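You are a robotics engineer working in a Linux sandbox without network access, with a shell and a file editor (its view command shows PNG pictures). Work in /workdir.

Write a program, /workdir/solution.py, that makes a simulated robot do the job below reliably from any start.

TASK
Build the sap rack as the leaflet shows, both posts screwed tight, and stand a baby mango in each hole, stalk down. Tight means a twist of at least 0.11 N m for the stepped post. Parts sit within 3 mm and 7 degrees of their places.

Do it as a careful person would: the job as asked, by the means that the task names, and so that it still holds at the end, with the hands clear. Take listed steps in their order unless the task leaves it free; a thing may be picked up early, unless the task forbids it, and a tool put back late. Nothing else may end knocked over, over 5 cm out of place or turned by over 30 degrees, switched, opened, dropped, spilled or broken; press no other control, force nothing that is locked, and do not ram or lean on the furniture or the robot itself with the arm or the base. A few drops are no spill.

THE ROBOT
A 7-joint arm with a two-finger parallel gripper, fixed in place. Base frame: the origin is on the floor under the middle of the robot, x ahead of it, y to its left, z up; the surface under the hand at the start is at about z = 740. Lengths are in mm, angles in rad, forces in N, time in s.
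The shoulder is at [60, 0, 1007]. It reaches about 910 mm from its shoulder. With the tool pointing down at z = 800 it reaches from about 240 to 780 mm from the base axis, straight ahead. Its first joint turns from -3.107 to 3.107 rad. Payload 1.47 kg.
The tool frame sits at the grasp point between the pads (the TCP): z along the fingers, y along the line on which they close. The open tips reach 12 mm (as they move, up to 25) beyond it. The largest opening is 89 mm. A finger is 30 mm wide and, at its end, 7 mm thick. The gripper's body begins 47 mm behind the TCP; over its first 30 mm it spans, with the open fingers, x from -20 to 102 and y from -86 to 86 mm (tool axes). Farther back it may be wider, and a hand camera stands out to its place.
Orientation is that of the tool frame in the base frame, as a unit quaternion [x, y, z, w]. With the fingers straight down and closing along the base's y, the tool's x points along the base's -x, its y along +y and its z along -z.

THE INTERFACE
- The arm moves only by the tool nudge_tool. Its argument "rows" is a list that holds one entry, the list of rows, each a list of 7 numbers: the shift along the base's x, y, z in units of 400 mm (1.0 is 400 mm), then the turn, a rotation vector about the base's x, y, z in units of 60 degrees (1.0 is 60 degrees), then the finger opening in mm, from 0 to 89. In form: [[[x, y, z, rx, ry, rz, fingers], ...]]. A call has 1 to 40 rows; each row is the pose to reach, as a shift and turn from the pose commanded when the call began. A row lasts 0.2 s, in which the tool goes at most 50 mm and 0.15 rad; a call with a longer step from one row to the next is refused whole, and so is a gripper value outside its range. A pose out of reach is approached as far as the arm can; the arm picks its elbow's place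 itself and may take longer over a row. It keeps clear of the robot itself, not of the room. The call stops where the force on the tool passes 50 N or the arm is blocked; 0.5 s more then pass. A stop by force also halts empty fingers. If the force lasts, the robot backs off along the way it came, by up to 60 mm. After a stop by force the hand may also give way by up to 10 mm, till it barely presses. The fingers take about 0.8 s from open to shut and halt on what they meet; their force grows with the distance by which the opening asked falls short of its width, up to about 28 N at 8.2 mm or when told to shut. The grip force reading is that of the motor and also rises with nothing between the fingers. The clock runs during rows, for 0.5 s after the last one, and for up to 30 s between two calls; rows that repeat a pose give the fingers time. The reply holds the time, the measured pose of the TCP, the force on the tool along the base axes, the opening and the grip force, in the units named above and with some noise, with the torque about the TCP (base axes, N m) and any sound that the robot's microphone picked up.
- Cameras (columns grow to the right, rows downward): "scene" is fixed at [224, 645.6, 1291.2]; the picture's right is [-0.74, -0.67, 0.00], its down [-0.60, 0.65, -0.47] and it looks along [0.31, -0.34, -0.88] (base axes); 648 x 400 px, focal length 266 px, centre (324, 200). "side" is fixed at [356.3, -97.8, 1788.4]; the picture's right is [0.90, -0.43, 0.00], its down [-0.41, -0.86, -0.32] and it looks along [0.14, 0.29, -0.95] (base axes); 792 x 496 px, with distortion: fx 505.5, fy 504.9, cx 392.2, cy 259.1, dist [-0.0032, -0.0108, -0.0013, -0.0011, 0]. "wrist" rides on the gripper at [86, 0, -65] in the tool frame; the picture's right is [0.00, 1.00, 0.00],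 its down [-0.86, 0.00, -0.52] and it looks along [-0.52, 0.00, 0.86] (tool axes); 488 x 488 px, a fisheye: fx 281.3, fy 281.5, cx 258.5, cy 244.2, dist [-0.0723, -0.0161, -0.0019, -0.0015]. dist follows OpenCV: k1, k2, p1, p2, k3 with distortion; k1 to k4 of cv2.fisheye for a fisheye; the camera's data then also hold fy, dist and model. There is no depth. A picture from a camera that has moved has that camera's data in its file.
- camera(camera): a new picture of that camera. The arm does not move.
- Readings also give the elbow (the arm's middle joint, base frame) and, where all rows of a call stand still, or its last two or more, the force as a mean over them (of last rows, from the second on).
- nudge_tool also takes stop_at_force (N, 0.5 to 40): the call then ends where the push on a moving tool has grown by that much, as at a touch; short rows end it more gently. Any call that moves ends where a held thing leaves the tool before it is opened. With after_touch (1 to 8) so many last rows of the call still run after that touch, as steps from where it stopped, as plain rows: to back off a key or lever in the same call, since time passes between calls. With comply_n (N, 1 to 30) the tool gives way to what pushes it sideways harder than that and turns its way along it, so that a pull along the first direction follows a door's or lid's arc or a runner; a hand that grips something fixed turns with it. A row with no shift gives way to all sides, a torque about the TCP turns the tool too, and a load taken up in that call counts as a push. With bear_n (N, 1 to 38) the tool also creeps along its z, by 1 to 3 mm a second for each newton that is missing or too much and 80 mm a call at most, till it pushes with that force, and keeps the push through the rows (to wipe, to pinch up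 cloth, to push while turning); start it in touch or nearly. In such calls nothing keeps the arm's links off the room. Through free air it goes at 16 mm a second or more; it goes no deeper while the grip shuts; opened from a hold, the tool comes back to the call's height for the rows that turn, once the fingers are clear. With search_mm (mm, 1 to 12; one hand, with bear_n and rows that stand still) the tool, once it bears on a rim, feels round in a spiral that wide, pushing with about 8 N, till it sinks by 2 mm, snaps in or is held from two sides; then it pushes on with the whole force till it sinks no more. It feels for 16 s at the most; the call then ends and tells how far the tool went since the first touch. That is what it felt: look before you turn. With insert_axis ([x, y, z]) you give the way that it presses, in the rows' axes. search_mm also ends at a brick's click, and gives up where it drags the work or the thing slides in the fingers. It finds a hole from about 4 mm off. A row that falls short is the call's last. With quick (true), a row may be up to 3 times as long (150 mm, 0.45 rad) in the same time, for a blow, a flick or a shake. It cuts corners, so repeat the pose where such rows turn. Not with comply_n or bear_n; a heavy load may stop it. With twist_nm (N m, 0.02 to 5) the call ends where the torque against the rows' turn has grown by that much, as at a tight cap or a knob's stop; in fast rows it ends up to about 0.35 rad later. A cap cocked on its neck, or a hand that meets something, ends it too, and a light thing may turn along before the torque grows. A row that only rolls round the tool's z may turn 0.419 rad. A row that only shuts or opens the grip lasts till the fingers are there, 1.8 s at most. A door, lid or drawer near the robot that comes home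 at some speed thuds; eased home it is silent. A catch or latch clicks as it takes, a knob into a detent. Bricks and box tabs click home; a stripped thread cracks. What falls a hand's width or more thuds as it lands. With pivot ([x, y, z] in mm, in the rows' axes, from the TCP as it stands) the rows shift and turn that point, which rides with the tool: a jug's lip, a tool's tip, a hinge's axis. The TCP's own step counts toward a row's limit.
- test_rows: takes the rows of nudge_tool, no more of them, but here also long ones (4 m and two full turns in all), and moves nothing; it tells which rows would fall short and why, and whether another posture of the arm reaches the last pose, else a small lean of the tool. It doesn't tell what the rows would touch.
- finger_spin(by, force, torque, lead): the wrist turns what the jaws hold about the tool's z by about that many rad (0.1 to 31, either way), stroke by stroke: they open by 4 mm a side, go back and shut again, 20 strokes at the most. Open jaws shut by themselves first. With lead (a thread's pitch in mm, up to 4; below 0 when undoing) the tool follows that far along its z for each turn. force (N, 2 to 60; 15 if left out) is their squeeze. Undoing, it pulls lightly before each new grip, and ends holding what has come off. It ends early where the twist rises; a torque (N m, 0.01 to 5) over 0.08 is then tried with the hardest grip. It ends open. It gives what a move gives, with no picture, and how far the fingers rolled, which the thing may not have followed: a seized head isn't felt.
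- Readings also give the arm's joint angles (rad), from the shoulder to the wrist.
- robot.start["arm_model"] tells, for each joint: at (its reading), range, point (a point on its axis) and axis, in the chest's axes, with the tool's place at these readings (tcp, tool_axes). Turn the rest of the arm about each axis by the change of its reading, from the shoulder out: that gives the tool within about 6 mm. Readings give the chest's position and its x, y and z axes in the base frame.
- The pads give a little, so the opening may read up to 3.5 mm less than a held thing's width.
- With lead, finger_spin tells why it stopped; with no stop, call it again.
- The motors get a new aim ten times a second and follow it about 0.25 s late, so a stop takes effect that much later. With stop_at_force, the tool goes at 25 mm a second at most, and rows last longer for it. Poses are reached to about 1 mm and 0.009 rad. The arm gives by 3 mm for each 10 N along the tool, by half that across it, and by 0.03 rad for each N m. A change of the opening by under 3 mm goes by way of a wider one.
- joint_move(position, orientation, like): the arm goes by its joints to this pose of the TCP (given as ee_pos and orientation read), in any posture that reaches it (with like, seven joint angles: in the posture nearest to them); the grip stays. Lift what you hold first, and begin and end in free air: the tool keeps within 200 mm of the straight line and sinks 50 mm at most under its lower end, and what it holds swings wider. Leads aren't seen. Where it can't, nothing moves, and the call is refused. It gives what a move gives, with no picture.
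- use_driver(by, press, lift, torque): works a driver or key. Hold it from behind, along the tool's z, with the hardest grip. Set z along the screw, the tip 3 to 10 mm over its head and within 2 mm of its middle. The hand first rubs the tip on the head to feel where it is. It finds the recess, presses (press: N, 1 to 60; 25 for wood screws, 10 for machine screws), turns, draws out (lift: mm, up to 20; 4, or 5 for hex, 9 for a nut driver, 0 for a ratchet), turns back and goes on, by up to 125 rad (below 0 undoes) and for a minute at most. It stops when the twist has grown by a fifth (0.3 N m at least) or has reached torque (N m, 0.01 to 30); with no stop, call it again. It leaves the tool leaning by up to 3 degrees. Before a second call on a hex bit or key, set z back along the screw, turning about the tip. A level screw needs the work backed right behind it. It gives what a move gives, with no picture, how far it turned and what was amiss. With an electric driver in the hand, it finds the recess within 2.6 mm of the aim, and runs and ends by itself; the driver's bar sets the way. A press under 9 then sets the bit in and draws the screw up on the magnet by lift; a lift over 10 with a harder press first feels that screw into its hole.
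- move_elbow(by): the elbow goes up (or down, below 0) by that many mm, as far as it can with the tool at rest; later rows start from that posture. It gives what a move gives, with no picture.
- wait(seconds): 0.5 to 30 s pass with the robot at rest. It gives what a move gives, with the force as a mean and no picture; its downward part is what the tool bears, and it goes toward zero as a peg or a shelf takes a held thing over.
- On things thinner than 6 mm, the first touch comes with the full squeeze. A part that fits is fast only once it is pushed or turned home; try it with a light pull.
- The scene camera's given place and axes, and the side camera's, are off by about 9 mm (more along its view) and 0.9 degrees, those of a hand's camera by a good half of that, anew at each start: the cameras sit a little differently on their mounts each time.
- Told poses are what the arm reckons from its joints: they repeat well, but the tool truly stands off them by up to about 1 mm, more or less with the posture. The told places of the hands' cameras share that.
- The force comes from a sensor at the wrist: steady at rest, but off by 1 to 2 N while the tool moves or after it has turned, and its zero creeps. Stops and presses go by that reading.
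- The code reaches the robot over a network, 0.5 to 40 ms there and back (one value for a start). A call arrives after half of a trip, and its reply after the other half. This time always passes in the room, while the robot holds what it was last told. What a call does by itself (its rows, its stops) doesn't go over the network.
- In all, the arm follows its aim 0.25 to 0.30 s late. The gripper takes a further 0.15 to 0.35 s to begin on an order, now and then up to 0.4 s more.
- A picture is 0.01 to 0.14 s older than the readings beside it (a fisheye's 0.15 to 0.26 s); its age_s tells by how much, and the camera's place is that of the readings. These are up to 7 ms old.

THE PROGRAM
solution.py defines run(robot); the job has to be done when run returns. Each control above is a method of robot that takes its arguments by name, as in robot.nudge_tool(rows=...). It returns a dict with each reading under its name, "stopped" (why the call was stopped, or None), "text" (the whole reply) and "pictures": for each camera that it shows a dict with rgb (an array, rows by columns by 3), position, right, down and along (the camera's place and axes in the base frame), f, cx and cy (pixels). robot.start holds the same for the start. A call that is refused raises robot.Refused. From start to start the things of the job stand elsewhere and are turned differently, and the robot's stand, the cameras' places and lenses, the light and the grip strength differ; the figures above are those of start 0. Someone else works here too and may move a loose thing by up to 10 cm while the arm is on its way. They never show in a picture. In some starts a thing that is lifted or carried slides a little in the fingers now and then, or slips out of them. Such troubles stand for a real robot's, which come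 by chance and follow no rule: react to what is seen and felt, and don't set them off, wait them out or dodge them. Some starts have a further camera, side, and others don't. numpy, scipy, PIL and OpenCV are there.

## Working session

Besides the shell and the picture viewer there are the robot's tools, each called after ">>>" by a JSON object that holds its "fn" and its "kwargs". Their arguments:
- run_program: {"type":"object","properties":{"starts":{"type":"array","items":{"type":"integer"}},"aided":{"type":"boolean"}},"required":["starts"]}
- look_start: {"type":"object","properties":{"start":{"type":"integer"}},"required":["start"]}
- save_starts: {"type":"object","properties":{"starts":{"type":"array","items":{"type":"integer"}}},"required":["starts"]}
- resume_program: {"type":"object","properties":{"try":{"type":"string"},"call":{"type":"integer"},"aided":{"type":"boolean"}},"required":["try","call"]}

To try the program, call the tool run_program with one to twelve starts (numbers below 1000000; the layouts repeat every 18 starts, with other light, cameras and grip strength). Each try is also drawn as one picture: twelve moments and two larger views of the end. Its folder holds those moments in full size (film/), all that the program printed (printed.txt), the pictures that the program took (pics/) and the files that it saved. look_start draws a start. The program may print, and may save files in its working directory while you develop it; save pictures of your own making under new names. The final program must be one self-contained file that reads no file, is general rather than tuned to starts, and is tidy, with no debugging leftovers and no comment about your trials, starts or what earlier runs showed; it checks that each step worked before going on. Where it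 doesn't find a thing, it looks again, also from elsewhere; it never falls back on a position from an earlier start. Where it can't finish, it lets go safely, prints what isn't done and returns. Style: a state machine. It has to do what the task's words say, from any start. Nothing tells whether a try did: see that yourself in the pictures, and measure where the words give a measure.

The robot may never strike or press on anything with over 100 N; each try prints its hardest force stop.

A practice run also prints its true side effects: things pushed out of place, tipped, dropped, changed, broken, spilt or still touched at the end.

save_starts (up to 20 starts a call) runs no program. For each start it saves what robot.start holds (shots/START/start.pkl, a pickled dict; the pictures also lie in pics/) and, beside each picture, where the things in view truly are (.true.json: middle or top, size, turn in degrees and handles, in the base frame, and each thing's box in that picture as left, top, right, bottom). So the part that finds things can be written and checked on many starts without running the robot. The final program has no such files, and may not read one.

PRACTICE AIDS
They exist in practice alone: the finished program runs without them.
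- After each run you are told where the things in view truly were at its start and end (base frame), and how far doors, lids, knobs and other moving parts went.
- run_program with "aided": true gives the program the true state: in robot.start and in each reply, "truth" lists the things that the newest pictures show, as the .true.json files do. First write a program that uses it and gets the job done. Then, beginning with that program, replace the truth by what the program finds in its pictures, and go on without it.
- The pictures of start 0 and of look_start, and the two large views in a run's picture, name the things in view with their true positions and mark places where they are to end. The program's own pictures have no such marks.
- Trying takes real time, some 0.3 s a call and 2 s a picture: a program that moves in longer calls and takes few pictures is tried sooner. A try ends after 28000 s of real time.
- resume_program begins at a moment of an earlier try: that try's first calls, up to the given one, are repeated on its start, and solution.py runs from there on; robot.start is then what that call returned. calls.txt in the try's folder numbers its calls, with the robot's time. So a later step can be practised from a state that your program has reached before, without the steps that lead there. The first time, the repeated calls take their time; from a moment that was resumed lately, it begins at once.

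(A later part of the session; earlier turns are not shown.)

```bash
cd /workdir && ls && wc -l src/*.py hooks.py && head -80 runs/014_start0/log.txt
```

```text
build.sh
core.py
dev.py
ed.py
exp1.py
exp10.py
exp11.py
exp2.py
exp3.py
exp4.py
exp5.py
exp6.py
exp7.py
exp8.py
exp9.py
hooks.py
kin.py
lg.sh
lib0.py
mango.pkl
mount22.pkl
mount24.pkl
mount28.pkl
mount30.pkl
mount32.pkl
mount35.pkl
mount5.pkl
o1.txt
o2.txt
pics
runs
shapefit.py
shots
solution.py
src
src_old1
start0
t1.py
t10.py
t11.py
t12.py
t13.py
t14.py
t2.py
t3.py
t4.py
t5.py
t6.py
t7.py
t8.py
t9.py
tools.py
truth.py
v
  102 src/a_head.py
  253 src/b_shapes.py
  197 src/c_vision.py
  173 src/d_find.py
  132 src/e_arm.py
  153 src/f_plan.py
  222 src/g_parts.py
  396 src/h_job.py
   64 hooks.py
 1692 total
== survey after #0
  #1 nudge_ t2 [ 252.3  395.1 1080.2] F[-0.1  0.1 -0.1] g88.8/0.1   
  #2 joint_ t5 [  94.6  398.6 1079.9] F[-0.5  0.4 -0.3] g88.8/0.1 dq0.02 J[ 1.3 -0.7  0.1  2.5  0.1  0.8 -0.1]   
  #4 pic 1
  #5 joint_ t7 [ 317.4  306.1 1080.1] F[-0.5  1.  -0.2] g88.8/0.1 dq0.02 J[ 0.9 -0.6  0.   2.5  0.   0.8 -0. ]   
  #7 pic 2
  #8 joint_ t10 [ 446.8  103.5 1080.1] F[-0.7  0.7 -0.2] g88.8/0.0 dq0.01 J[ 0.4 -0.7 -0.1  2.5 -0.1  0.8  0.1]   
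  #10 pic 3
  #11 joint_ t12 [ 435.9 -137.  1080.2] F[-0.5  0.9 -0.4] g88.8/0.1 dq0.00 J[-0.2 -0.7 -0.1  2.5 -0.1  0.8  0.1]   
  #13 pic 4
  #14 joint_ t15 [ 289.2 -327.7 1079.6] F[-0.5  0.6 -0.1] g88.8/0.1 dq0.02 J[-0.8 -0.7 -0.1  2.5 -0.1  0.8  0.1]   
  #16 pic 5
   mount [0. 0. 0.] [0. 0. 0.]
    p tray [515.1 290.1 756. ] y-44.0 e0.0 lk0.00
    t rail [430.1 205.1 763. ] y136.0 e0.0 lk0.00 | err [ 2.1  3.1 -2. ] true y-45 t0
    e rail [605.1 380.1 763. ] y136.0 e0.0 lk0.00 | err [ 4.1  5.1 -2. ] true y-45 t0
== calibrate after #16
  #17 joint_ t23 [ 520.5  -69.6 1024.6] F[-0.7  0.6  0.2] g88.8/0.1 dq0.00 J[-0.1 -0.2 -0.1  2.2 -0.1  0.9 -0.8]   
  #18 joint_ t25 [464.4 324.8 930. ] F[-0.6  0.8  0.2] g88.8/0.0 dq0.02 J[ 0.6  0.2  0.   1.9 -0.   1.  -1.7]   
  #20 pic 6
  #21 joint_ t28 [456.6 373.2 920.1] F[-0.4  0.8 -0.4] g88.8/0.1 dq0.14 J[ 0.7  0.1  0.1  2.4  0.7 -0.1 -0.7]   
  #23 pic 7
  #24 joint_ t32 [493.8 269.3 940. ] F[-0.9  0.7  0.3] g88.8/0.0 dq0.02 J[ 0.6  0.2  0.   1.9  0.   1.1 -0.3]   
  #26 pic 8
  #27 joint_ t35 [600.8 235.2 919.9] F[-0.5  0.6 -0.4] g88.8/0.0 dq0.04 J[ 0.4  0.2  0.   2.2  1.1  0.3 -1.4]   
  #29 pic 9
  #30 joint_ t40 [551.2 241.5 930.1] F[-1.   0.7 -0.1] g88.8/0.0 dq0.04 J[ 0.5  0.3 -0.   1.8  0.   1.1  1.2]   
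  #32 pic 10
   mount [ 0.3 -2.1 -1.6] [-0.9  0.2  0.1]
    p tray [509.7 282.1 756.7] y-45.0 e-0.0 lk0.96 | err [ 0.7 -0.9  0.7] true y-45 t0
    t rail [428.  201.4 765.3] y135.0 e-0.1 lk0.00 | err [ 0.  -0.6  0.3] true y-45 t0
    e rail [601.  374.1 764.9] y135.0 e-0.1 lk0.00 | err [ 0.  -0.9 -0.1] true y-45 t0
== map_out after #32
   mount [ 0.3 -2.1 -1.6] [-0.9  0.2  0.1]
    p tray [509.7 282.1 756.7] y-45.0 e-0.0 lk0.96 | err [ 0.7 -0.9  0.7] true y-45 t0
    t rail [428.  201.4 765.3] y135.0 e-0.1 lk0.00 | err [ 0.  -0.6  0.3] true y-45 t0
    e rail [601.  374.1 764.9] y135.0 e-0.1 lk0.00 | err [ 0.  -0.9 -0.1] true y-45 t0
    eaflet [744.8 534.5 874.1] y-36.3 e0.0 lk0.96 | err [0.8 0.5 1.1] true y-36 t0
    slab [229.1 884.3 719. ] y135.7 e0.0 lk0.67
     mango [353.6 604.  770.6] y-38.4 e9.3 lk0.98 | err [ 0.6  0.  -0.4] true y-37 t6
     mango [200.8 431.6 770. ] y127.2 e3.5 lk0.95 | err [-0.2 -0.4 -1. ] true y127 t6
     mango [233.8 554.  770.2] y49.3 e7.0 lk0.95 | err [ 0.8 -1.  -0.8] true y50 t6
     mango [826.4 118.5 773. ] y142.3 e11.3 lk0.85 | err [ 2.4 -2.5  2. ] true y140 t6
     mango [688.2 -26.3 769.9] y-56.5 e3.5 lk0.87 | err [ 2.2 -1.3 -1.1] true y-57 t6
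    d post [460.  655.2 789.6] y-120.0 e89.7 lk0.94 | err [ 0.  -0.8 -1.4] true y76 t0
    d post [733.6 108.4 798.4] y-173.3 e89.8 lk0.85 | err [-0.4 -0.6 -0.6] true y-45 t0
   cpu 10s
== choose after #32
== locate after #32
  #33 nudge_ t53 [551.4 241.7 929.6] F[-0.8  0.9  0.3] g88.8/0.1   
  #34 joint_ t54 [686.  136.4 897.8] F[-0.2  0.4 -0.1] g88.8/0.0 dq0.01 J[ 0.3  0.5 -0.   1.7 -0.3  0.8  1. ]   
  #36 pic 11
  #37 joint_ t57 [733.4  85.5 908.9] F[-0.9  0.4  0. ] g88.8/0.0 dq0.01 J[0.  0.8 0.  1.1 0.3 1.3 1.5]   
  #39 pic 12
   >locate d post [734.  109.5 797.5] y103.8 e89.3 lk0.83 | err [-0.   0.5 -1.5] true y-45 t0
   plan cost 0.1 slant 0 roll 0 cam True pull None
== grasp after #39
  #40 nudge_ t60 [733.4  85.8 909. ] F[-0.7  0.6  0.3] g46.1/0.0   
  #41 joint_ t62 [733.5 109.6 886.8] F[-0.7  0.4  0.1] g46.1/0.1 dq0.05 J[ 0.2  0.9 -0.1  1.   0.1  1.3  1.4]   
  #43 pic 13
  #44 nudge_ t64 [733.9 107.5 856.7] F[-0.3  0.   0.2] g46.1/0.1 {'stop_at_force': 5}  
  #46 pic 14
  #47 nudge_ t69 [734.7 107.7 818.2] F[-0.1  0.  -0.1] g46.1/0.1 {'stop_at_force': 5}  
  #48 nudge_ t71 [734.8 107.7 818.4] F[0.1 0.1 0. ] g20.9/27.6   
  #49 nudge_ t73 [733.8 109.4 887.2] F[ 0.  -0.1 -0.3] g20.9/28.3   
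   >grasp d post [734.2 107.5 799.7] y-108.1 e89.8 lk0.83 | err [  1.2  -3.5 -68.3] true y-45 t1
== carry after #49
  #51 pic 15
   >see_in_hand d post [733.4 108.7 868.2] y-47.3 e89.5 lk0.98 | err [ 0.4 -2.3  0.2] true y-45 t1
   inhand [-0.8  0.6 69.9] [-0.1 -1.2  6.9]
  #52 joint_ t76 [657.3 135.4 867.9] F[-0.1  0.  -0.5] g20.9/28.3 dq0.04 J[ 0.3  0.6 -0.   1.5 -0.   1.   1.4]   
  #54 pic 16
   >see_in_hand d post [656.9 135.2 848.8] y117.6 e89.4 lk0.96 | err [-0.1 -1.8  0.8] true y-38 t0
   inhand [-0.8  0.5 70. ] [-0.1 -0.6  6.9]
  #55 nudge_ t78 [657.1 135.3 867.7] F[ 0.2  0.2 -0.4] g20.9/27.9   
   goal [656.6 135.2 752.7] p tray [509.4 282.2 756.7] y-45.0 e-0.0 lk0.96 | err [ 0.4 -0.8  0.7] true y-45 t0
== screw after #55
  #56 nudge_ t80 [657.  135.1 838.2] F[ 0.1 -0.1 -0.3] g20.9/28.0 {'stop_at_force': 4}  
  #57 nudge_ t83 [656.5 134.3 825.5] F[ 0.2 -0.3 -0.5] g20.9/27.8 {'stop_at_force': 2.5} stopped in row 10: the force on the tool changed by as much as was asked; the commanded pose now lies on the row's line, as far along as the tool got 
  #58 nudge_ t84 [657.4 135.  825.5] F[-0.5 -0.4  0. ] g31.6/0.1   
```

```bash
cd /workdir && cat src/a_head.py src/b_shapes.py src/c_vision.py
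```

```text
"""Builds the sap rack and stands a baby mango, stalk down, in each of its holes.

Lengths are in mm, angles in rad, forces in N. Poses are 4 x 4 matrices in the base frame.
"""
import itertools
from dataclasses import dataclass, field
from functools import cached_property, lru_cache

import cv2
import numpy as np
from scipy.spatial.transform import Rotation

UP = np.array([0.0, 0.0, 1.0])
TABLE = 740.0


# ---------------------------------------------------------------- geometry

def pose(rotation=np.eye(3), position=(0, 0, 0)):
    T = np.eye(4)
    T[:3, :3], T[:3, 3] = rotation, position
    return T


def turn(vector):
    return Rotation.from_rotvec(vector).as_matrix()


HALF_TURN = pose(turn(np.pi * UP))


def turn_between(A, B):
    """The rotation vector that takes the orientation of pose A to that of pose B."""
    return Rotation.from_matrix(B[..., :3, :3] @ np.swapaxes(A[..., :3, :3], -1, -2)).as_rotvec()


def flat_pose(position, yaw):
    return pose(turn(yaw * UP), position)


def axes_pose(x, z, position):
    """The pose with this z axis and with its x axis as near to x as can be."""
    z = unit(z)
    y = unit(np.cross(z, x))
    return pose(np.column_stack([np.cross(y, z), y, z]), position)


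def hand_down(position, yaw, pitch=0.0):
    """A tool pose with the fingers down, and leaning by pitch toward yaw, where its camera looks."""
    return pose(turn(yaw * UP) @ turn([0, -pitch, 0]) @ np.diag([-1.0, 1, -1]), position)


def shifted(T, shift):
    T = np.array(T)
    T[..., :3, 3] += shift
    return T


def stepped(T, step):
    """T after a shift and a turn about its own origin, both along the base axes."""
    return pose(turn(step[3:]) @ T[:3, :3], T[:3, 3] + step[:3])


def inverse(T):
    return pose(T[:3, :3].T, -T[:3, :3].T @ T[:3, 3])


def place(T, points):
    return np.asarray(points) @ T[:3, :3].T + T[:3, 3]


def place_each(poses, points):
    return points @ poses[:, :3, :3].transpose(0, 2, 1) + poses[:, None, :3, 3]


def local(T, points):
    return (np.asarray(points) - T[:3, 3]) @ T[:3, :3]


def length(v):
    return np.sqrt(np.sum(np.square(v), axis=-1))


def unit(v):
    v = np.asarray(v, float)
    return v / (length(v)[..., None] + 1e-12)


def degrees(*values):
    return np.radians(values)


def full_turn(step, upto=360):
    return np.radians(np.arange(0, upto, step))


def heading(v):
    return np.arctan2(v[1], v[0])


def angle_between(a, b):
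    return np.arccos(np.clip(unit(a) @ unit(b), -1, 1))


# ---------------------------------------------------------------- shapes of the things

def block(*excess):
    """Signed distance to a solid, from how far a point lies beyond each of its bounds."""
    excess = np.broadcast_arrays(*excess)
    outside = np.sqrt(sum(np.maximum(e, 0) ** 2 for e in excess))
    return outside + np.minimum(np.maximum.reduce(excess), 0)


def span(value, low, high):
    return np.maximum(low - value, value - high)


def segment(start, end, spacing):
    start, end = np.array(start, float), np.array(end, float)
    count = max(1, int(length(end - start) / spacing))
    points = start + np.outer((np.arange(count) + 0.5) / count, end - start)
    return np.hstack([points, np.tile(unit(end - start), (count, 1))])


def circle(x, z, radius, count):
    a = (np.arange(count) + 0.5) * 2 * np.pi / count
    c, s = np.cos(a), np.sin(a)
    return np.column_stack([x + radius * c, radius * s, z + 0 * a, -s, c, 0 * a])


class Shape:
    """A rigid body: a signed distance, and edges (point, tangent) that may form its outline."""
    cue = 'light'
    berth = 0.0
    middle = np.zeros(3)
    edges = np.zeros((0, 6))

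    def distance(self, p):
        raise NotImplementedError

    @cached_property
    def skin(self):
        """Points all over the surface."""
        return np.vstack([self.outline(eye)[0][::3] for eye in 1000 * np.eye(3) + 1])

    @cached_property
    def size(self):
        return length(self.skin - self.middle).max()

    def edges_from(self, eye):
        return self.edges

    def outline(self, eye):
        """Points of the outline as seen from eye, with their outward normals."""
        edges = self.edges_from(eye)
        points, ray = edges[:, :3], unit(edges[:, :3] - eye)
        normal = np.cross(edges[:, 3:], ray)
        clear = length(normal) > 0.25
        points, ray, normal = points[clear], ray[clear], unit(normal[clear])
        along = (ray[:, None] * np.arange(-28, 28.1, 0.8)[:, None]).astype(np.float32)

        def meets(start, rows):
            return self.distance(start[rows, None].astype(np.float32) + along[rows]).min(1) < 0

        every = np.ones(len(points), bool)
        ahead, behind = meets(points + 0.7 * normal, every), meets(points - 0.7 * normal, every)
        normal[ahead] *= -1
        rim = ahead != behind
        rim[rim] = ~meets(points + 2.5 * normal, rim)
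        return points[rim], normal[rim]


class Rail(Shape):
    """A channel with five holes and an eye at each end. Origin: the middle of its underside."""
    HALF, HEIGHT, PLATE, WALL, WALL_HALF, PITCH, EYE_AT = 224.0, 18.0, 4.0, 3.6, 184.0, 76.0, 208.0

    def __init__(self, name, cue, width, hole, eye, collar, seat):
        self.name, self.cue, self.width, self.seat = name, cue, width, seat
        self.hole, self.eye, self.collar = hole / 2, eye / 2, collar / 2
        x, y, w, edges = self.HALF, width / 2, self.WALL_HALF, []
        lower = [0] if cue == 'blue' else []        # a white rail's shaded sides show no clear lower edge
        for z in lower + [self.PLATE]:
            edges += [circle(k * self.PITCH, z, self.hole, 20) for k in range(-2, 3)]
            for s in (-1, 1):
                edges.append(segment((s * x, -y, z), (s * x, y, z), 7))
                edges += [segment((s * w, t * y, z), (s * x, t * y, z), 10) for t in (-1, 1)]
                if not collar:
                    edges.append(circle(s * self.EYE_AT, z, self.eye, 12))
        for s in (-1, 1):
            for at, z in [(y, z) for z in lower + [self.HEIGHT]] + [(y - self.WALL, self.HEIGHT)]:
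                edges.append(segment((-w, s * at, z), (w, s * at, z), 12))
        self.edges = np.vstack(edges)

    def distance(self, p):
        x, y, z = np.abs(p[..., 0]), np.abs(p[..., 1]), p[..., 2]
        to_hole = np.hypot(x - self.PITCH * np.minimum(np.round(x / self.PITCH), 2), y)
        to_eye = np.hypot(x - self.EYE_AT, y)
        half = self.width / 2
        bounds = np.maximum.reduce([x - self.HALF, y - half, self.hole - to_hole, self.eye - to_eye])
        d = np.minimum(block(bounds, span(z, 0, self.PLATE)),
                       block(x - self.WALL_HALF, span(y, half - self.WALL, half), span(z, 0, self.HEIGHT)))
        if self.collar:
            d = np.minimum(d, block(span(to_eye, self.eye, self.collar), span(z, 0, 17)))
        return d


class Tray(Shape):
    """The drip tray. Origin: the middle of its underside."""
    name = 'drip tray'
    HALF, HALF_WIDTH, HEIGHT, FLOOR, STUD_TOP = 235.0, 55.0, 16.0, 4.0, 15.0

    def __init__(self):
        x, y, z = self.HALF, self.HALF_WIDTH, self.HEIGHT - 1
        self.edges = np.vstack([part for s in (-1, 1) for part in (
            segment((15 - x, s * y, z), (x - 15, s * y, z), 10), segment((s * x, 15 - y, z), (s * x, y - 15, z), 4))])

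    def distance(self, p):
        rim = np.maximum(np.abs(p[..., 0]) - self.HALF, np.abs(p[..., 1]) - self.HALF_WIDTH)
        return np.minimum(block(rim, span(p[..., 2], 0, self.FLOOR)),
                          block(span(rim, -7, 0), span(p[..., 2], 0, self.HEIGHT)))

    def outline(self, eye):
        points, tangent = self.edges[:, :3], self.edges[:, 3:]
        normal = unit(np.cross(tangent, points - eye))
        outward = np.cross(tangent, UP)
        outward *= np.sign(np.sum(outward * points, 1))[:, None]
        return points, normal * np.sign(np.sum(normal * outward, 1))[:, None]


class Post(Shape):
    """The stepped post. Origin: the middle of its foot's underside, z toward the pin."""
    name = 'stepped post'
    cue = 'dark'
    STEPS = ((16.0, 0.0, 22.0), (10.0, 22.0, 80.0), (5.0, 80.0, 97.0), (3.0, 97.0, 102.0))
    HEIGHT, SHAFT = 102.0, 20.0
    middle = np.array([0, 0, 40.0])

    def distance(self, p):
        r = np.hypot(p[..., 0], p[..., 1])
        return np.minimum.reduce([block(r - radius, span(p[..., 2], low, high)) for radius, low, high in self.STEPS])

    def edges_from(self, eye):
        edges = [circle(0, z, 15.6, 18) for z in (0.4, 21.6)] + [circle(0, 79.2, 9.4, 12), circle(0, 101.7, 2.2, 6)]
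        for radius, low, high in self.STEPS[:3]:
            spread = np.arccos(min(1, radius / (np.hypot(*eye[:2]) + 1e-9)))
            for a in heading(eye) + np.array([-spread, spread]):
                x, y = radius * np.cos(a), radius * np.sin(a)
                edges.append(segment((x, y, low + 1), (x, y, high - 1), 3))
        return np.vstack(edges)


class Mango(Shape):
    """A baby mango. Origin: its middle, z from the stalk to the tip, x to where both ends bend."""
    name = 'baby mango'
    cue = 'green'
    HALF, FLATNESS = 54.6, 0.9
    WIDE = (-2.0, -2.1, 5.8, -4.35, 26.6)
    BEND = (2.2, 2.75, 5.5, -0.35, -0.45)

    def __init__(self):
        t, a = np.meshgrid(np.sin(np.linspace(-1.54, 1.54, 51)), np.arange(60) * np.pi / 30, indexing='ij')
        self.grid = self.surface(t, a)
        self.normals = unit(np.cross(self.surface(t, a + 1e-4) - self.grid, self.surface(t + 1e-6, a) - self.grid))

    def surface(self, t, a):
        radius = np.polyval(self.WIDE, t) * np.sqrt(1 - t * t)
        return np.stack([np.polyval(self.BEND, t) + radius * np.cos(a), self.FLATNESS * radius * np.sin(a), self.HALF * t], -1)

    def distance(self, p):
        t = p[..., 2] / self.HALF
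        wide = np.polyval(self.WIDE, np.clip(t, -1, 1))
        x, y = (p[..., 0] - np.polyval(self.BEND, np.clip(t, -1, 1))) / wide, p[..., 1] / (self.FLATNESS * wide)
        k = np.sqrt(x * x + y * y + t * t) + 1e-6
        return k * (k - 1) / (np.sqrt((x / wide) ** 2 + (y / (self.FLATNESS * wide)) ** 2 + (t / self.HALF) ** 2) + 1e-9)

    def outline(self, eye):
        points, normals = self.grid.reshape(-1, 3), self.normals.reshape(-1, 3)
        seen = local(axes_pose([0.6, 0.7, 0.4], -eye, eye), points)
        hull = cv2.convexHull((1000 * seen[:, :2] / seen[:, 2:]).astype(np.float32), returnPoints=False)[:, 0]
        return points[hull], normals[hull]


class Leaflet(Shape):
    """A stiff sheet that leans on a strut. Origin: the middle of its lower edge, y to its back."""
    name = 'leaflet'
    cue = 'colour'
    berth = 15.0
    HALF, BACK, HEIGHT, DEPTH = 210.0, 134.0, 265.0, 193.0

    def __init__(self):
        x, y, z = self.HALF, self.BACK, self.HEIGHT
        corners = [(-x, 0, 0), (x, 0, 0), (x, y, z), (-x, y, z)]
        self.edges = np.vstack([segment(corners[k - 1], corners[k], 10) for k in range(4)])

    def distance(self, p):
        front = (p[..., 2] * self.BACK - p[..., 1] * self.HEIGHT) / np.hypot(self.BACK, self.HEIGHT)
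        return block(np.abs(p[..., 0]) - self.HALF, np.maximum(front, p[..., 2] - self.HEIGHT), p[..., 1] - self.DEPTH)

    def outline(self, eye):
        points = self.edges[:, :3]
        normal = unit(np.cross(self.edges[:, 3:], points - eye))
        return points, normal * np.sign(np.sum(normal * (points - points.mean(0)), 1))[:, None]


class Slab(Shape):
    """A box. Origin: the middle of its underside."""
    name = 'slab'
    cue = 'colour'

    def __init__(self, half_x, half_y, height, berth=0.0):
        self.half, self.height, self.berth = np.array([half_x, half_y]), height, berth
        corners = [(-half_x, -half_y, height), (half_x, -half_y, height), (half_x, half_y, height), (-half_x, half_y, height)]
        self.edges = np.vstack([segment(corners[k - 1], corners[k], 15) for k in range(4)])

    def distance(self, p):
        return block(np.abs(p[..., 0]) - self.half[0], np.abs(p[..., 1]) - self.half[1], span(p[..., 2], 0, self.height))

    outline = Leaflet.outline


REST = Rail('rest rail', 'blue', width=56.0, hole=39.5, eye=22.0, collar=0.0, seat=22.0)
GUIDE = Rail('guide rail', 'light', width=78.0, hole=62.0, eye=12.0, collar=18.0, seat=80.0)
TRAY, POST, MANGO, LEAFLET, BOARD = Tray(), Post(), Mango(), Leaflet(), Slab(450.0, 180.0, 8.0)
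SHIRTS = Slab(143.0, 186.0, 40.0, berth=6.0)


@dataclass(eq=False)
class Thing:
    """A shape at a pose. Its riders are the parts fitted to it, which move with it."""
    shape: Shape
    pose: np.ndarray
    riders: list = field(default_factory=list)
    likeness: float = 0.0
    setbacks: int = 0
    came_from: np.ndarray = 0.0

    def move_to(self, new_pose):
        for rider in self.riders:
            rider.pose = new_pose @ inverse(self.pose) @ rider.pose
        self.pose = new_pose

    @property
    def at(self):
        return self.pose[:3, 3]

    @property
    def middle(self):
        return place(self.pose, self.shape.middle)

    @property
    def axis(self):
        return self.pose[:3, 2]

    def distance(self, points):
        return self.shape.distance(local(self.pose, points))


# ---------------------------------------------------------------- pictures

CUES = {'light': (0.33, 0.33, 0.33), 'dark': (-0.1, -0.9, 0.1), 'blue': (-1, 0, 1), 'green': (-1.7, 2.4, -0.7),
        'paper': (2, -1.3, 0), 'orange': (1, -0.5, -0.5), 'colour': ((0.27, 0.27, 0.27), (-1.6, 1.6, 0), (0, 1, -1))}


def finger_reach(gap):
    """How far the fingertips stand beyond the TCP at this opening."""
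    return 25 - 13 * (max(gap - 5, 0) / 84) ** 2.2


def hand_boxes(gap):
    """The fingers, their links and the palm as (low corner, high corner) in the tool frame."""
    y, tip = gap / 2, finger_reach(gap)
    side = [((-15, y, tip - 12), (15, y + 7, tip)), ((-15, y, tip - 38), (15, y + 12, tip - 12)),
            ((-15, y - 3, tip - 52), (15, y + 21, tip - 36)), ((-9, y, tip - 90), (9, y + 43, tip - 48))]
    mirrored = [((a[0], -b[1], a[2]), (b[0], -a[1], b[2])) for a, b in side]
    return side + mirrored + [((-24, y, -100), (24, y + 26, -47)) for y in (-52, -26, 0, 26)]


def sample(image, uv):
    uv = np.asarray(uv, np.float32)
    grid = uv.reshape(-1, uv.shape[-2], 2) if uv.ndim > 2 else uv[:, None]
    values = cv2.remap(image, grid, None, cv2.INTER_LINEAR, borderMode=cv2.BORDER_CONSTANT)
    return values.reshape(uv.shape[:-1] + image.shape[2:])


def camera_pose(picture):
    return axes_pose(picture['right'], picture['along'], picture['position'])


class View:
    """A picture by the hand's fisheye. `mount` corrects its told pose, alike for all pictures."""

    def __init__(self, picture, mount, tool, gap):
        self.told = camera_pose(picture)
        self.mount, self.tool = mount, tool
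        self.focal = np.array([picture['f'], picture.get('fy', picture['f'])])
        self.centre = np.array([picture['cx'], picture['cy']])
        self.bend = picture['dist'][:4]
        self.rgb = cv2.GaussianBlur(picture['rgb'].astype(np.float32) / 255, (0, 0), 0.6)
        self.cues = {}
        self.open = np.zeros(self.rgb.shape[:2], np.float32)
        self.open[4:-4, 4:-4] = 1
        self.mask_hand(gap)

    @property
    def pose(self):
        return self.told @ self.mount.correction

    def project(self, points):
        p = local(self.pose, points)
        radius = length(p[..., :2]) + 1e-9
        angle = np.arctan2(radius, p[..., 2])
        bent = np.where(angle < 1.3, angle * np.polyval([*self.bend[::-1], 1], angle ** 2), 3 * angle)
        return self.centre + self.focal * p[..., :2] * (bent / radius)[..., None]

    def mask_hand(self, gap):
        rows, columns = np.indices(self.open.shape)
        self.open[np.hypot(columns - self.centre[0], rows - self.centre[1]) > 0.92 * self.focal[0]] = 0
        slack = 1.5 if self.mount.known else 6.0
        for low, high in hand_boxes(gap):
            ticks = [np.linspace(a - slack, b + slack, 4) for a, b in zip(low, high)]
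            uv = self.project(place(self.tool, np.array(list(itertools.product(*ticks)))))
            cv2.fillConvexPoly(self.open, cv2.convexHull(np.round(uv).astype(np.int32)), 0)

    def cue(self, name):
        """A picture in which the named quality of a thing is high."""
        if name not in self.cues:
            self.cues[name] = np.log(self.rgb + 0.035) @ np.array(CUES[name], np.float32).T
        return self.cues[name]

    def plan(self, image, points):
        """The image at these points in space, and whether each of them is in sight."""
        uv = self.project(points)
        return sample(image, uv), sample(self.open, uv) > 0.99


@dataclass
class Mount:
    correction: np.ndarray
    known: bool = False


# ---------------------------------------------------------------- fitting shapes to pictures

@dataclass
class Match:
    """Outline points, the pixels that each moves per mm, and how far off its edge was found."""
    points: np.ndarray
    slope: np.ndarray
    offset: np.ndarray
    strength: np.ndarray


def visible_outline(thing, view, others):
    eye = view.pose[:3, 3]
    points, normals = thing.shape.outline(local(thing.pose, eye))
    world = place(thing.pose, points)
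    keep = sample(view.open, view.project(world)) > 0.99 if len(world) else np.zeros(0, bool)
    for other in others:
        sight = thing.middle - eye
        nearest = eye + sight * np.clip((other.middle - eye) @ sight / (sight @ sight), 0, 1)
        if other is not thing and keep.any() and length(other.middle - nearest) < other.shape.size + thing.shape.size:
            rays = world[keep, None] + unit(eye - world[keep])[:, None] * np.arange(3, 140, 3.0)[:, None]
            keep[keep] = other.distance(rays).min(1) > 1.0
    return points[keep], normals[keep]


def match_edges(thing, view, outline, reach):
    """Looks across the outline, `reach` pixels to each side, for the picture's edges."""
    points, normals = place(thing.pose, outline[0]), outline[1] @ thing.pose[:3, :3].T
    uv = view.project(points)
    jacobian = np.stack([view.project(points + step) - uv for step in 0.1 * np.eye(3)], -1) * 10
    tangent = np.einsum('nij,nj->ni', jacobian, unit(np.cross(normals, points - view.pose[:3, 3])))
    across = unit(np.column_stack([tangent[:, 1], -tangent[:, 0]]))
    across *= np.sign(np.einsum('ni,nij,nj->n', across, jacobian, normals))[:, None]
    ticks = np.arange(-reach - 2.5, reach + 2.6, 0.5)
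    lines = uv[:, None] + ticks[:, None] * across[:, None]

    def profile(image):
        return sum(sample(image, lines + k * unit(tangent)[:, None]) for k in (-1, 0, 1)) / 3

    cue = profile(view.cue(thing.shape.cue))
    rise = cue[:, :-4] - cue[:, 4:]
    rise = length(rise) if rise.ndim == 3 else rise
    rise = (rise * (sample(view.open, lines)[:, 2:-2] > 0.99))[:, 3:-3]
    middle = ticks[5:-5]
    appeal = np.sqrt(np.maximum(rise, 0)) * np.exp(-0.5 * (middle / (reach + 1)) ** 2)
    if thing.shape is TRAY:                     # the outermost of the rim's several edges
        appeal = (rise > 0.1) * (rise >= cv2.dilate(rise, np.ones((1, 3)))) * (middle + reach + 1)
    best = np.argmax(appeal, 1)
    rows = np.arange(len(points))[:, None]
    strength = rise[rows[:, 0], best] * (best > 0) * (best < len(middle) - 1)
    colours = profile(view.rgb)[rows, best[:, None] + np.arange(1, 10)]
    steps = np.maximum(np.einsum('nkc,nc->nk', np.diff(colours, axis=1), colours[:, -1] - colours[:, 0]), 0) ** 2
    offset = middle[best] + steps @ np.arange(-1.75, 2, 0.5) / (steps.sum(1) + 1e-12)
    return Match(points, np.einsum('ni,nij->nj', across, jacobian), offset, strength)


def held_near(start, shift, tilt, spin=None, height=None):
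    """A prior that keeps a thing near a pose; tilt and spin are about its own z axis."""
    weights = np.zeros((6, 6))
    weights[:3, :3] = np.diag(1 / np.array([shift, shift, height or shift]))
    weights[3:, 3:] = np.diag(1 / np.array([tilt, tilt, spin or tilt])) @ start[:3, :3].T
    return start, weights


def fit(things, views, priors, reaches=(8, 4, 2), others=(), mount=None):
    """Moves the things (and the camera's mount, if given) till their outlines meet the pictures' edges."""
    size = 6 * len(things) + 6
    for reach in reaches:
        pairs = [(k, piece, view, visible_outline(piece, view, others))
                 for k, thing in enumerate(things) for piece in [thing] + thing.riders for view in views]
        for _ in range(3):
            rows, offsets, weights = [np.zeros((0, size))], [[]], [[]]
            for k, piece, view, outline in pairs:
                if len(outline[0]) < 4:
                    continue
                m = match_edges(piece, view, outline, reach)
                row = np.zeros((len(m.points), size))
                row[:, 6 * k:6 * k + 6] = np.hstack([m.slope, np.cross(m.points - things[k].at, m.slope)])
                if view.mount is mount:
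                    R, eye = view.pose[:3, :3], view.pose[:3, 3]
                    row[:, -6:] = -np.hstack([m.slope @ R, np.cross(m.points - eye, m.slope) @ R])
                rows.append(row)
                offsets.append(m.offset)
                weights.append(np.clip(m.strength / 0.25, 0, 1))
            A, b, w = np.vstack(rows), np.concatenate(offsets), np.concatenate(weights)
            pulls = [(k, weight, np.r_[start[:3, 3] - things[k].at, turn_between(things[k].pose, start)])
                     for k, (start, weight) in enumerate(priors)]
            drift = np.zeros(6) if mount is None else -np.r_[mount.correction[:3, 3], turn_between(pose(), mount.correction)]
            pulls.append((len(things), np.diag([1 / 6] * 3 + [1 / 0.015] * 3), drift))
            H, g = np.zeros((size, size)), np.zeros(size)
            for k, weight, error in pulls:
                H[6 * k:6 * k + 6, 6 * k:6 * k + 6] = weight.T @ weight
                g[6 * k:6 * k + 6] = weight.T @ weight @ error
            step = np.zeros(size)
            for scale in (0.6, 0.3, 0.2, 0.2):
                robust = w / (1 + ((b - A @ step) / (0.2 + scale * reach)) ** 2) ** 2
                step = np.linalg.solve(H + A.T @ (A * robust[:, None]), g + A.T @ (robust * b))
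            for k, thing in enumerate(things):
                thing.move_to(stepped(thing.pose, step[6 * k:6 * k + 6]))
            if mount is not None:
                mount.correction = mount.correction @ stepped(pose(), step[-6:])


def edge_support(thing, view, others=()):
    """The share of the outline in sight that lies on an edge, and how many points are in sight."""
    outline = visible_outline(thing, view, others)
    if len(outline[0]) < 4:
        return 0.0, 0
    m = match_edges(thing, view, outline, 4)
    near = np.abs(m.offset) < np.maximum(1.2, 0.9 * length(m.slope))
    return float(np.mean(np.clip(m.strength / 0.2, 0, 1) * near)), len(m.offset)
```

```bash
cd /workdir && cat src/d_find.py src/e_arm.py
```

```text
# ---------------------------------------------------------------- finding things

class Chart:
    """A square patch seen from above at any height, merged from several pictures."""

    def __init__(self, views, centre, half, step):
        ticks = np.arange(-half, half + 1, step)
        self.views, self.step, self.levels = views, step, {}
        self.xy = np.stack(np.meshgrid(ticks + centre[0], ticks + centre[1]), -1)

    def blur(self, image, mm):
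        return cv2.GaussianBlur(image, (0, 0), mm / self.step)

    def level(self, z, cue):
        """Three layers: the edges' doubled direction (two of them), and where the cue stands out."""
        if (z, cue) not in self.levels:
            points = np.dstack([self.xy, np.full(self.xy.shape[:2], z)])
            total, weights = 0, 1e-3
            for view in self.views:
                uv = view.project(points)
                seen = cv2.erode((sample(view.open, uv) > 0.99).astype(np.float32), np.ones((5, 5)))
                colours = self.blur(sample(view.cue('colour'), uv), 2)
                dx, dy = (cv2.Sobel(colours, -1, *d) / (8 * self.step) for d in ((1, 0), (0, 1)))
                xx, yy, xy = ((a * b).sum(-1) for a, b in ((dx, dx), (dy, dy), (dx, dy)))
                edges = np.dstack([xx - yy, 2 * xy]) / (xx + yy + 0.012 ** 2)[..., None]
                value = sample(view.cue(cue), uv)
                contrast = np.tanh((value - self.blur(value * seen, 35) / (self.blur(seen, 35) + 1e-6)) / 0.4)
                sight = view.pose[:3, 3] - points
                weight = seen * np.maximum(sight[..., 2], 0) ** 2 * 300 ** 2 / length(sight) ** 4
                total, weights = total + np.dstack([edges, contrast]) * weight[..., None], weights + weight
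            self.levels[z, cue] = (total / weights[..., None]).astype(np.float32)
        return self.levels[z, cue]


@dataclass
class Stance:
    """A way in which a shape rests on a level surface, and how to spot it there."""
    shape: Shape
    rest: np.ndarray
    levels: tuple
    turns: np.ndarray
    size: float
    cue: str
    cue_share: float

    def templates(self, step):
        """For each level, a picture of the shape's edge directions and of its inside less its surround."""
        count = int((self.size + 25) / step)
        ticks = np.arange(-count, count + 1) * step
        xy = np.stack(np.meshgrid(ticks, ticks), -1)
        points, normals = self.shape.outline(local(self.rest, [1, 1, 1500]))
        points, normals = place(self.rest, points), unit((normals @ self.rest[:3, :3].T)[:, :2])
        for z in self.levels:
            near = np.abs(points[:, 2] - z) < 16
            edges = np.zeros(xy.shape, np.float32)
            for p, n in zip(np.round(points[near, :2] / step).astype(int) + count, normals[near]):
                edges[p[1], p[0]] += np.array([n[0] ** 2 - n[1] ** 2, 2 * n[0] * n[1]]) / near.sum()
            depth = self.shape.distance(local(self.rest, np.dstack([xy, np.full(xy.shape[:2], z)])))
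            inside, around = depth < 0, (depth > 3) & (depth < 18)
            region = inside / max(inside.sum(), 1) - around / max(around.sum(), 1)
            yield z, np.dstack([cv2.GaussianBlur(edges, (0, 0), 0.8) * (1 - self.cue_share), region * self.cue_share]).astype(np.float32)

    def candidates(self, chart, floor, allowed, count):
        """The poses on the chart that suit this stance best."""
        best, best_yaw = np.full(chart.xy.shape[:2], -9.0), np.zeros(chart.xy.shape[:2])
        layers = [(cv2.split(chart.level(floor + z, self.cue)), template) for z, template in self.templates(chart.step)]
        for yaw in self.turns:
            score = 0
            for maps, template in layers:
                middle = (len(template) - 1) / 2
                a, b, region = cv2.split(cv2.warpAffine(template, cv2.getRotationMatrix2D((middle, middle), -np.degrees(yaw), 1), template.shape[:2]))
                c, s = np.cos(2 * yaw), np.sin(2 * yaw)
                for image, kernel in zip(maps, (c * a - s * b, s * a + c * b, region)):
                    score = score + cv2.filter2D(image, -1, kernel, borderType=cv2.BORDER_CONSTANT) / len(layers)
            best_yaw[score > best] = yaw
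            best = np.maximum(best, score)
        best[~allowed] = -9
        found = []
        while len(found) < count and best.max() > 0.08:
            peak = np.unravel_index(np.argmax(best), best.shape)
            found.append((best[peak], Thing(self.shape, flat_pose([*chart.xy[peak], floor], best_yaw[peak]) @ self.rest)))
            best[length(chart.xy - chart.xy[peak]) < 35] = -9
        return found


def lying(slope, height):
    """The pose of a long thing on its side, z along x and sloping down by `slope`, y up."""
    return axes_pose([0, 1, 0], [np.cos(slope), 0, -np.sin(slope)], (0, 0, height))


STANCES = {
    REST: [Stance(REST, pose(position=(0, 0, 6)), (8,), full_turn(2, 180), 228, 'blue', 0.7)],
    GUIDE: [Stance(GUIDE, pose(position=(0, 0, 6)), (8,), full_turn(2, 180), 228, 'light', 0.6)],
    TRAY: [Stance(TRAY, pose(), (3,), full_turn(2, 180), 242, 'light', 0.4)],
    LEAFLET: [Stance(LEAFLET, pose(), (2,), full_turn(3), 285, 'paper', 0.6)],
    SHIRTS: [Stance(SHIRTS, pose(), (38,), full_turn(3, 180), 236, 'orange', 0.7)],
    MANGO: [Stance(MANGO, lying(0.105, 23.5), (24,), full_turn(12), 56, 'green', 0.5)],
    POST: [Stance(POST, pose(), (12, 45, 70), full_turn(1, 1), 16, 'dark', 1.0),
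           Stance(POST, lying(0.103, 14.1) @ pose(position=(0, 0, -40)), (13,), full_turn(12), 64, 'dark', 0.7)],
}


def likeness(thing, views, others):
    """How well the pictures bear out a thing at its pose, from 0 to 1."""
    supports = [edge_support(thing, view, others) for view in views]
    return sum(share * count for share, count in supports) / max(sum(count for _, count in supports), 25)


def is_green(thing, view):
    colours, seen = view.plan(view.rgb, place(thing.pose, 0.6 * thing.shape.skin))
    red, green, blue = np.log(np.median(colours[seen], 0) + 0.035) if seen.any() else np.zeros(3)
    return green > red + 0.08 and green > blue - 0.15


def best_views(thing, views, others, count):
    """The pictures that show most of a thing, largest."""
    def worth(view):
        points = place(thing.pose, visible_outline(thing, view, others)[0])
        return np.sum(1 / length(points - view.pose[:3, 3]))
    ranked = sorted(((worth(view), k) for k, view in enumerate(views)), reverse=True)
    return [views[k] for value, k in ranked[:count] if value > 0.2 * ranked[0][0]]


def resting_prior(thing):
    """Leaves a thing free to slide and turn on its surface, and a little to rock."""
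    rock = {MANGO: 0.15, POST: 0.02, REST: 0.15, GUIDE: 0.05}.get(thing.shape, 0.002)
    return thing.pose, np.diag(1 / np.array([25, 25, 1 if thing.shape is TRAY else 5, rock, rock, 0.4]))


def misfit(thing, views, others):
    """The outline's mean distance from the pictures' edges in mm, with missing edges counted as far."""
    outlines = [(view, visible_outline(thing, view, others)) for view in views]
    matches = [match_edges(thing, view, outline, 4) for view, outline in outlines if len(outline[0]) > 3]
    errors = [np.where(m.strength > 0.06, np.minimum(np.abs(m.offset) / length(m.slope), 2), 2) for m in matches]
    return np.concatenate(errors).mean() if errors else 2.0


def settle(thing, views, others, reaches=(10, 5, 3, 2)):
    """Fits a resting thing, trying the ways round that look alike from afar. Gives its likeness."""
    views = best_views(thing, views, others, 3)
    ways = [thing.pose]
    if thing.shape is MANGO:
        ways += [thing.pose @ HALF_TURN]
    if thing.shape in (MANGO, POST) and abs(thing.axis[2]) < 0.5:
        across = turn(np.pi * unit(UP - thing.axis * thing.axis[2]))
        ways += [pose(across @ T[:3, :3], thing.middle - across @ T[:3, :3] @ thing.shape.middle) for T in ways]
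    fitted = []
    for way in ways:
        thing.pose = way
        fit([thing], views, [resting_prior(thing)], reaches, others)
        fitted.append((misfit(thing, views, others) if len(ways) > 1 else 0, thing.pose))
    thing.pose = min(fitted, key=lambda pair: pair[0])[1]
    resting = -7 < place(thing.pose, thing.shape.skin)[:, 2].min() - TABLE < 125
    coloured = thing.shape is not MANGO or bool(views) and is_green(thing, views[0])
    thing.likeness = likeness(thing, views, others) * resting * coloured
    return thing.likeness


def discover(shape, chart, allowed, others, count, least):
    """Up to `count` new things of a shape on the chart's allowed part, the likeliest first."""
    suspects = []
    for stance in STANCES[shape]:
        for score, thing in stance.candidates(chart, TABLE + (0 if shape in (LEAFLET, SHIRTS) else 6), allowed, count + 3):
            if settle(thing, chart.views, others) > least:
                suspects.append((thing.likeness + 0.5 * score, thing))
    found = []
    for _, thing in sorted(suspects, key=lambda pair: -pair[0]):
        core = place(thing.pose, (thing.shape.skin + thing.shape.middle) / 2)
        if not any(np.mean(other.distance(core) < 0) > 0.15 for other in found + [o for o in others if o.shape is not BOARD]):
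            found.append(thing)
    return found[:count]


# ---------------------------------------------------------------- the arm

class Setback(Exception):
    """A step did not work out."""


def tool_pose(reading):
    return pose(Rotation.from_quat(reading['orientation']).as_matrix(), reading['ee_pos'])


class Kinematics:
    """The chain of joints, from the model that the robot tells. Works on many postures at once."""
    STRAIGHT_ELBOW, EASY_MARGIN = 0.4, 0.65
    WRISTS = [(0, 1.1, -2), (0, 1.1, 0), (0, 1.1, 2), (1.5, 0.9, -1.5), (-1.5, 0.9, 1.5), (1.2, 0.6, 1.8), (-1.2, 0.6, -1.8)]

    def __init__(self, start):
        model = start['arm_model']
        chest = pose(np.transpose(start['chest axes']), start['chest position'])
        self.at = np.array(model['at'])
        self.low, self.high = np.array(model['range']).T
        self.low[3] = self.STRAIGHT_ELBOW
        self.points, self.axes = place(chest, model['point']), unit(model['axis']) @ chest[:3, :3].T
        self.tool = chest @ pose(np.transpose(model['tool_axes']), model['tcp'])
        self.shoulder = self.points[1]
        self.twists = np.zeros((7, 4, 4))
        self.twists[:, :3, :3] = np.cross(np.eye(3), self.axes[:, None])
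        self.twists[:, :3, 3] = np.cross(self.points, self.axes)

    def forward(self, joints):
        """The tool's poses, and for each joint a point on its axis and that axis."""
        T, points, axes = np.tile(np.eye(4), (len(joints), 1, 1)), [], []
        for j, twist in enumerate(self.twists):
            points.append(T[:, :3, :3] @ self.points[j] + T[:, :3, 3])
            axes.append(T[:, :3, :3] @ self.axes[j])
            angle = (joints[:, j] - self.at[j])[:, None, None]
            T = T @ (np.eye(4) + np.sin(angle) * twist + (1 - np.cos(angle)) * (twist @ twist))
        return T @ self.tool, np.stack(points, 1), np.stack(axes, 1)

    def within_reach(self, tools):
        """Whether the outstretched arm could bring its wrist to where each of these poses needs it."""
        wrist = local(self.tool, self.points[5])
        shoulder = np.einsum('ni,nij->nj', self.shoulder - tools[:, :3, 3], tools[:, :3, :3])
        stretch = length(self.points[3] - self.shoulder) + length(self.points[5] - self.points[3])
        return np.hypot(length(shoulder[:, :2]) - length(wrist[:2]), shoulder[:, 2] - wrist[2]) < stretch - 2

    def unease(self, joints):
        """For each joint, how far it is pressed toward a limit, or the elbow swung aside."""
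        beyond = joints - np.clip(joints, self.low + self.EASY_MARGIN, self.high - self.EASY_MARGIN)
        beyond[:, 2] += 0.15 * joints[:, 2]
        return beyond

    def solve(self, tools, joints, rounds=40, turned=1.0):
        """Postures for these poses, starting from the given ones, and their strain (inf if there is none).

        With `turned` at 0 only the positions count.
        """
        for k in range(rounds + 1):
            reached, points, axes = self.forward(joints)
            error = np.hstack([(tools - reached)[:, :3, 3] / 300, turned * turn_between(reached, tools)])[..., None]
            J = np.concatenate([np.cross(axes, reached[:, None, :3, 3] - points) / 300, turned * axes], 2)
            early = k < rounds - 6
            ease = -0.7 * early * turned * self.unease(joints)[..., None]
            Jt = J.transpose(0, 2, 1)
            step = (J @ np.linalg.solve(Jt @ J + (2e-3 if early else 1e-5) * np.eye(6), error - Jt @ ease) + ease)[..., 0]
            step *= 0.4 / np.maximum(np.abs(step).max(1, keepdims=True), 0.4)
            joints = np.clip(joints + step, self.low + 0.12, self.high - 0.12)
        return joints, np.where(length(error[..., 0]) < 2e-3, np.sum((self.unease(joints) / 0.3) ** 2, 1), np.inf)

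    def postures(self, tools, near):
        """The easiest posture for each pose, with a liking for those near a given one."""
        wrists = place_each(tools, np.array([[0, 0, -120.0]]))[:, 0] - self.shoulder
        seeds = np.array([[[heading(at), 0.2, 0, 1.9, *wrist] for wrist in self.WRISTS] for at in wrists]).reshape(-1, 7)
        joints, strain = self.solve(np.repeat(tools, len(self.WRISTS), 0), seeds)
        costs = (strain + 0.1 * length(joints - near)).reshape(len(tools), -1)
        best = np.arange(len(tools)) * len(self.WRISTS) + costs.argmin(1)
        return joints[best], costs.min(1)


class Arm:
    """The robot's controls in terms of tool poses. Moves give why they stopped early, or None."""

    def __init__(self, robot):
        self.robot = robot
        self.mount = Mount(pose())
        self.opening = 89.0
        self.take(robot.start)
        self.camera = inverse(self.pose) @ camera_pose(robot.start['pictures']['wrist'])

    def take(self, reading):
        self.reading, self.pose, self.joints = reading, tool_pose(reading), np.array(reading['joint angles'])
        self.gap, self.squeeze = reading['finger_gap'], reading['gripper_force']
        return reading['stopped']

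    def call(self, control, **arguments):
        try:
            return self.take(getattr(self.robot, control)(**arguments))
        except self.robot.Refused as refusal:
            raise Setback(f'the robot refused a move ({refusal})') from None

    def follow(self, poses, **options):
        rows = [[*(T[:3, 3] - self.pose[:3, 3]) / 400, *turn_between(self.pose, T) / (np.pi / 3), self.opening] for T in poses]
        return self.call('nudge_tool', rows=[np.array(rows).tolist()], **options)

    def move(self, goal, step=20.0, **options):
        """Goes in a straight line, by `step` mm a row."""
        change = np.r_[goal[:3, 3] - self.pose[:3, 3], turn_between(self.pose, goal)]
        count = int(np.clip(max(length(change[:3]) / step, length(change[3:]) / 0.08) + 1, 1, 39))
        return self.follow([stepped(self.pose, change * (k + 1) / count) for k in range(count)] + [goal], **options)

    def shift(self, shift, step=20.0, **options):
        return self.move(shifted(self.pose, shift), step, **options)

    def swing(self, tool, joints):
        quaternion = Rotation.from_matrix(tool[:3, :3]).as_quat()
        return self.call('joint_move', position=tool[:3, 3].tolist(), orientation=quaternion.tolist(), like=joints.tolist())

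    def fingers(self, opening, rows=3):
        self.opening = float(np.clip(opening, 0, 89))
        return self.follow([self.pose] * rows)

    def pinch(self, width, force):
        """Shuts by small steps till the pads touch, then by as much as gives that force."""
        self.fingers(width + 3)
        while self.squeeze < 1.5 and self.opening > width - 16:
            self.fingers(self.opening - 3.05)
        self.fingers(self.opening - max(force - self.squeeze, 0) / 1.9)

    def look(self):
        self.call('wait', seconds=0.5)
        return View(self.robot.camera(camera='wrist')['pictures']['wrist'], self.mount, self.pose, self.gap)
```

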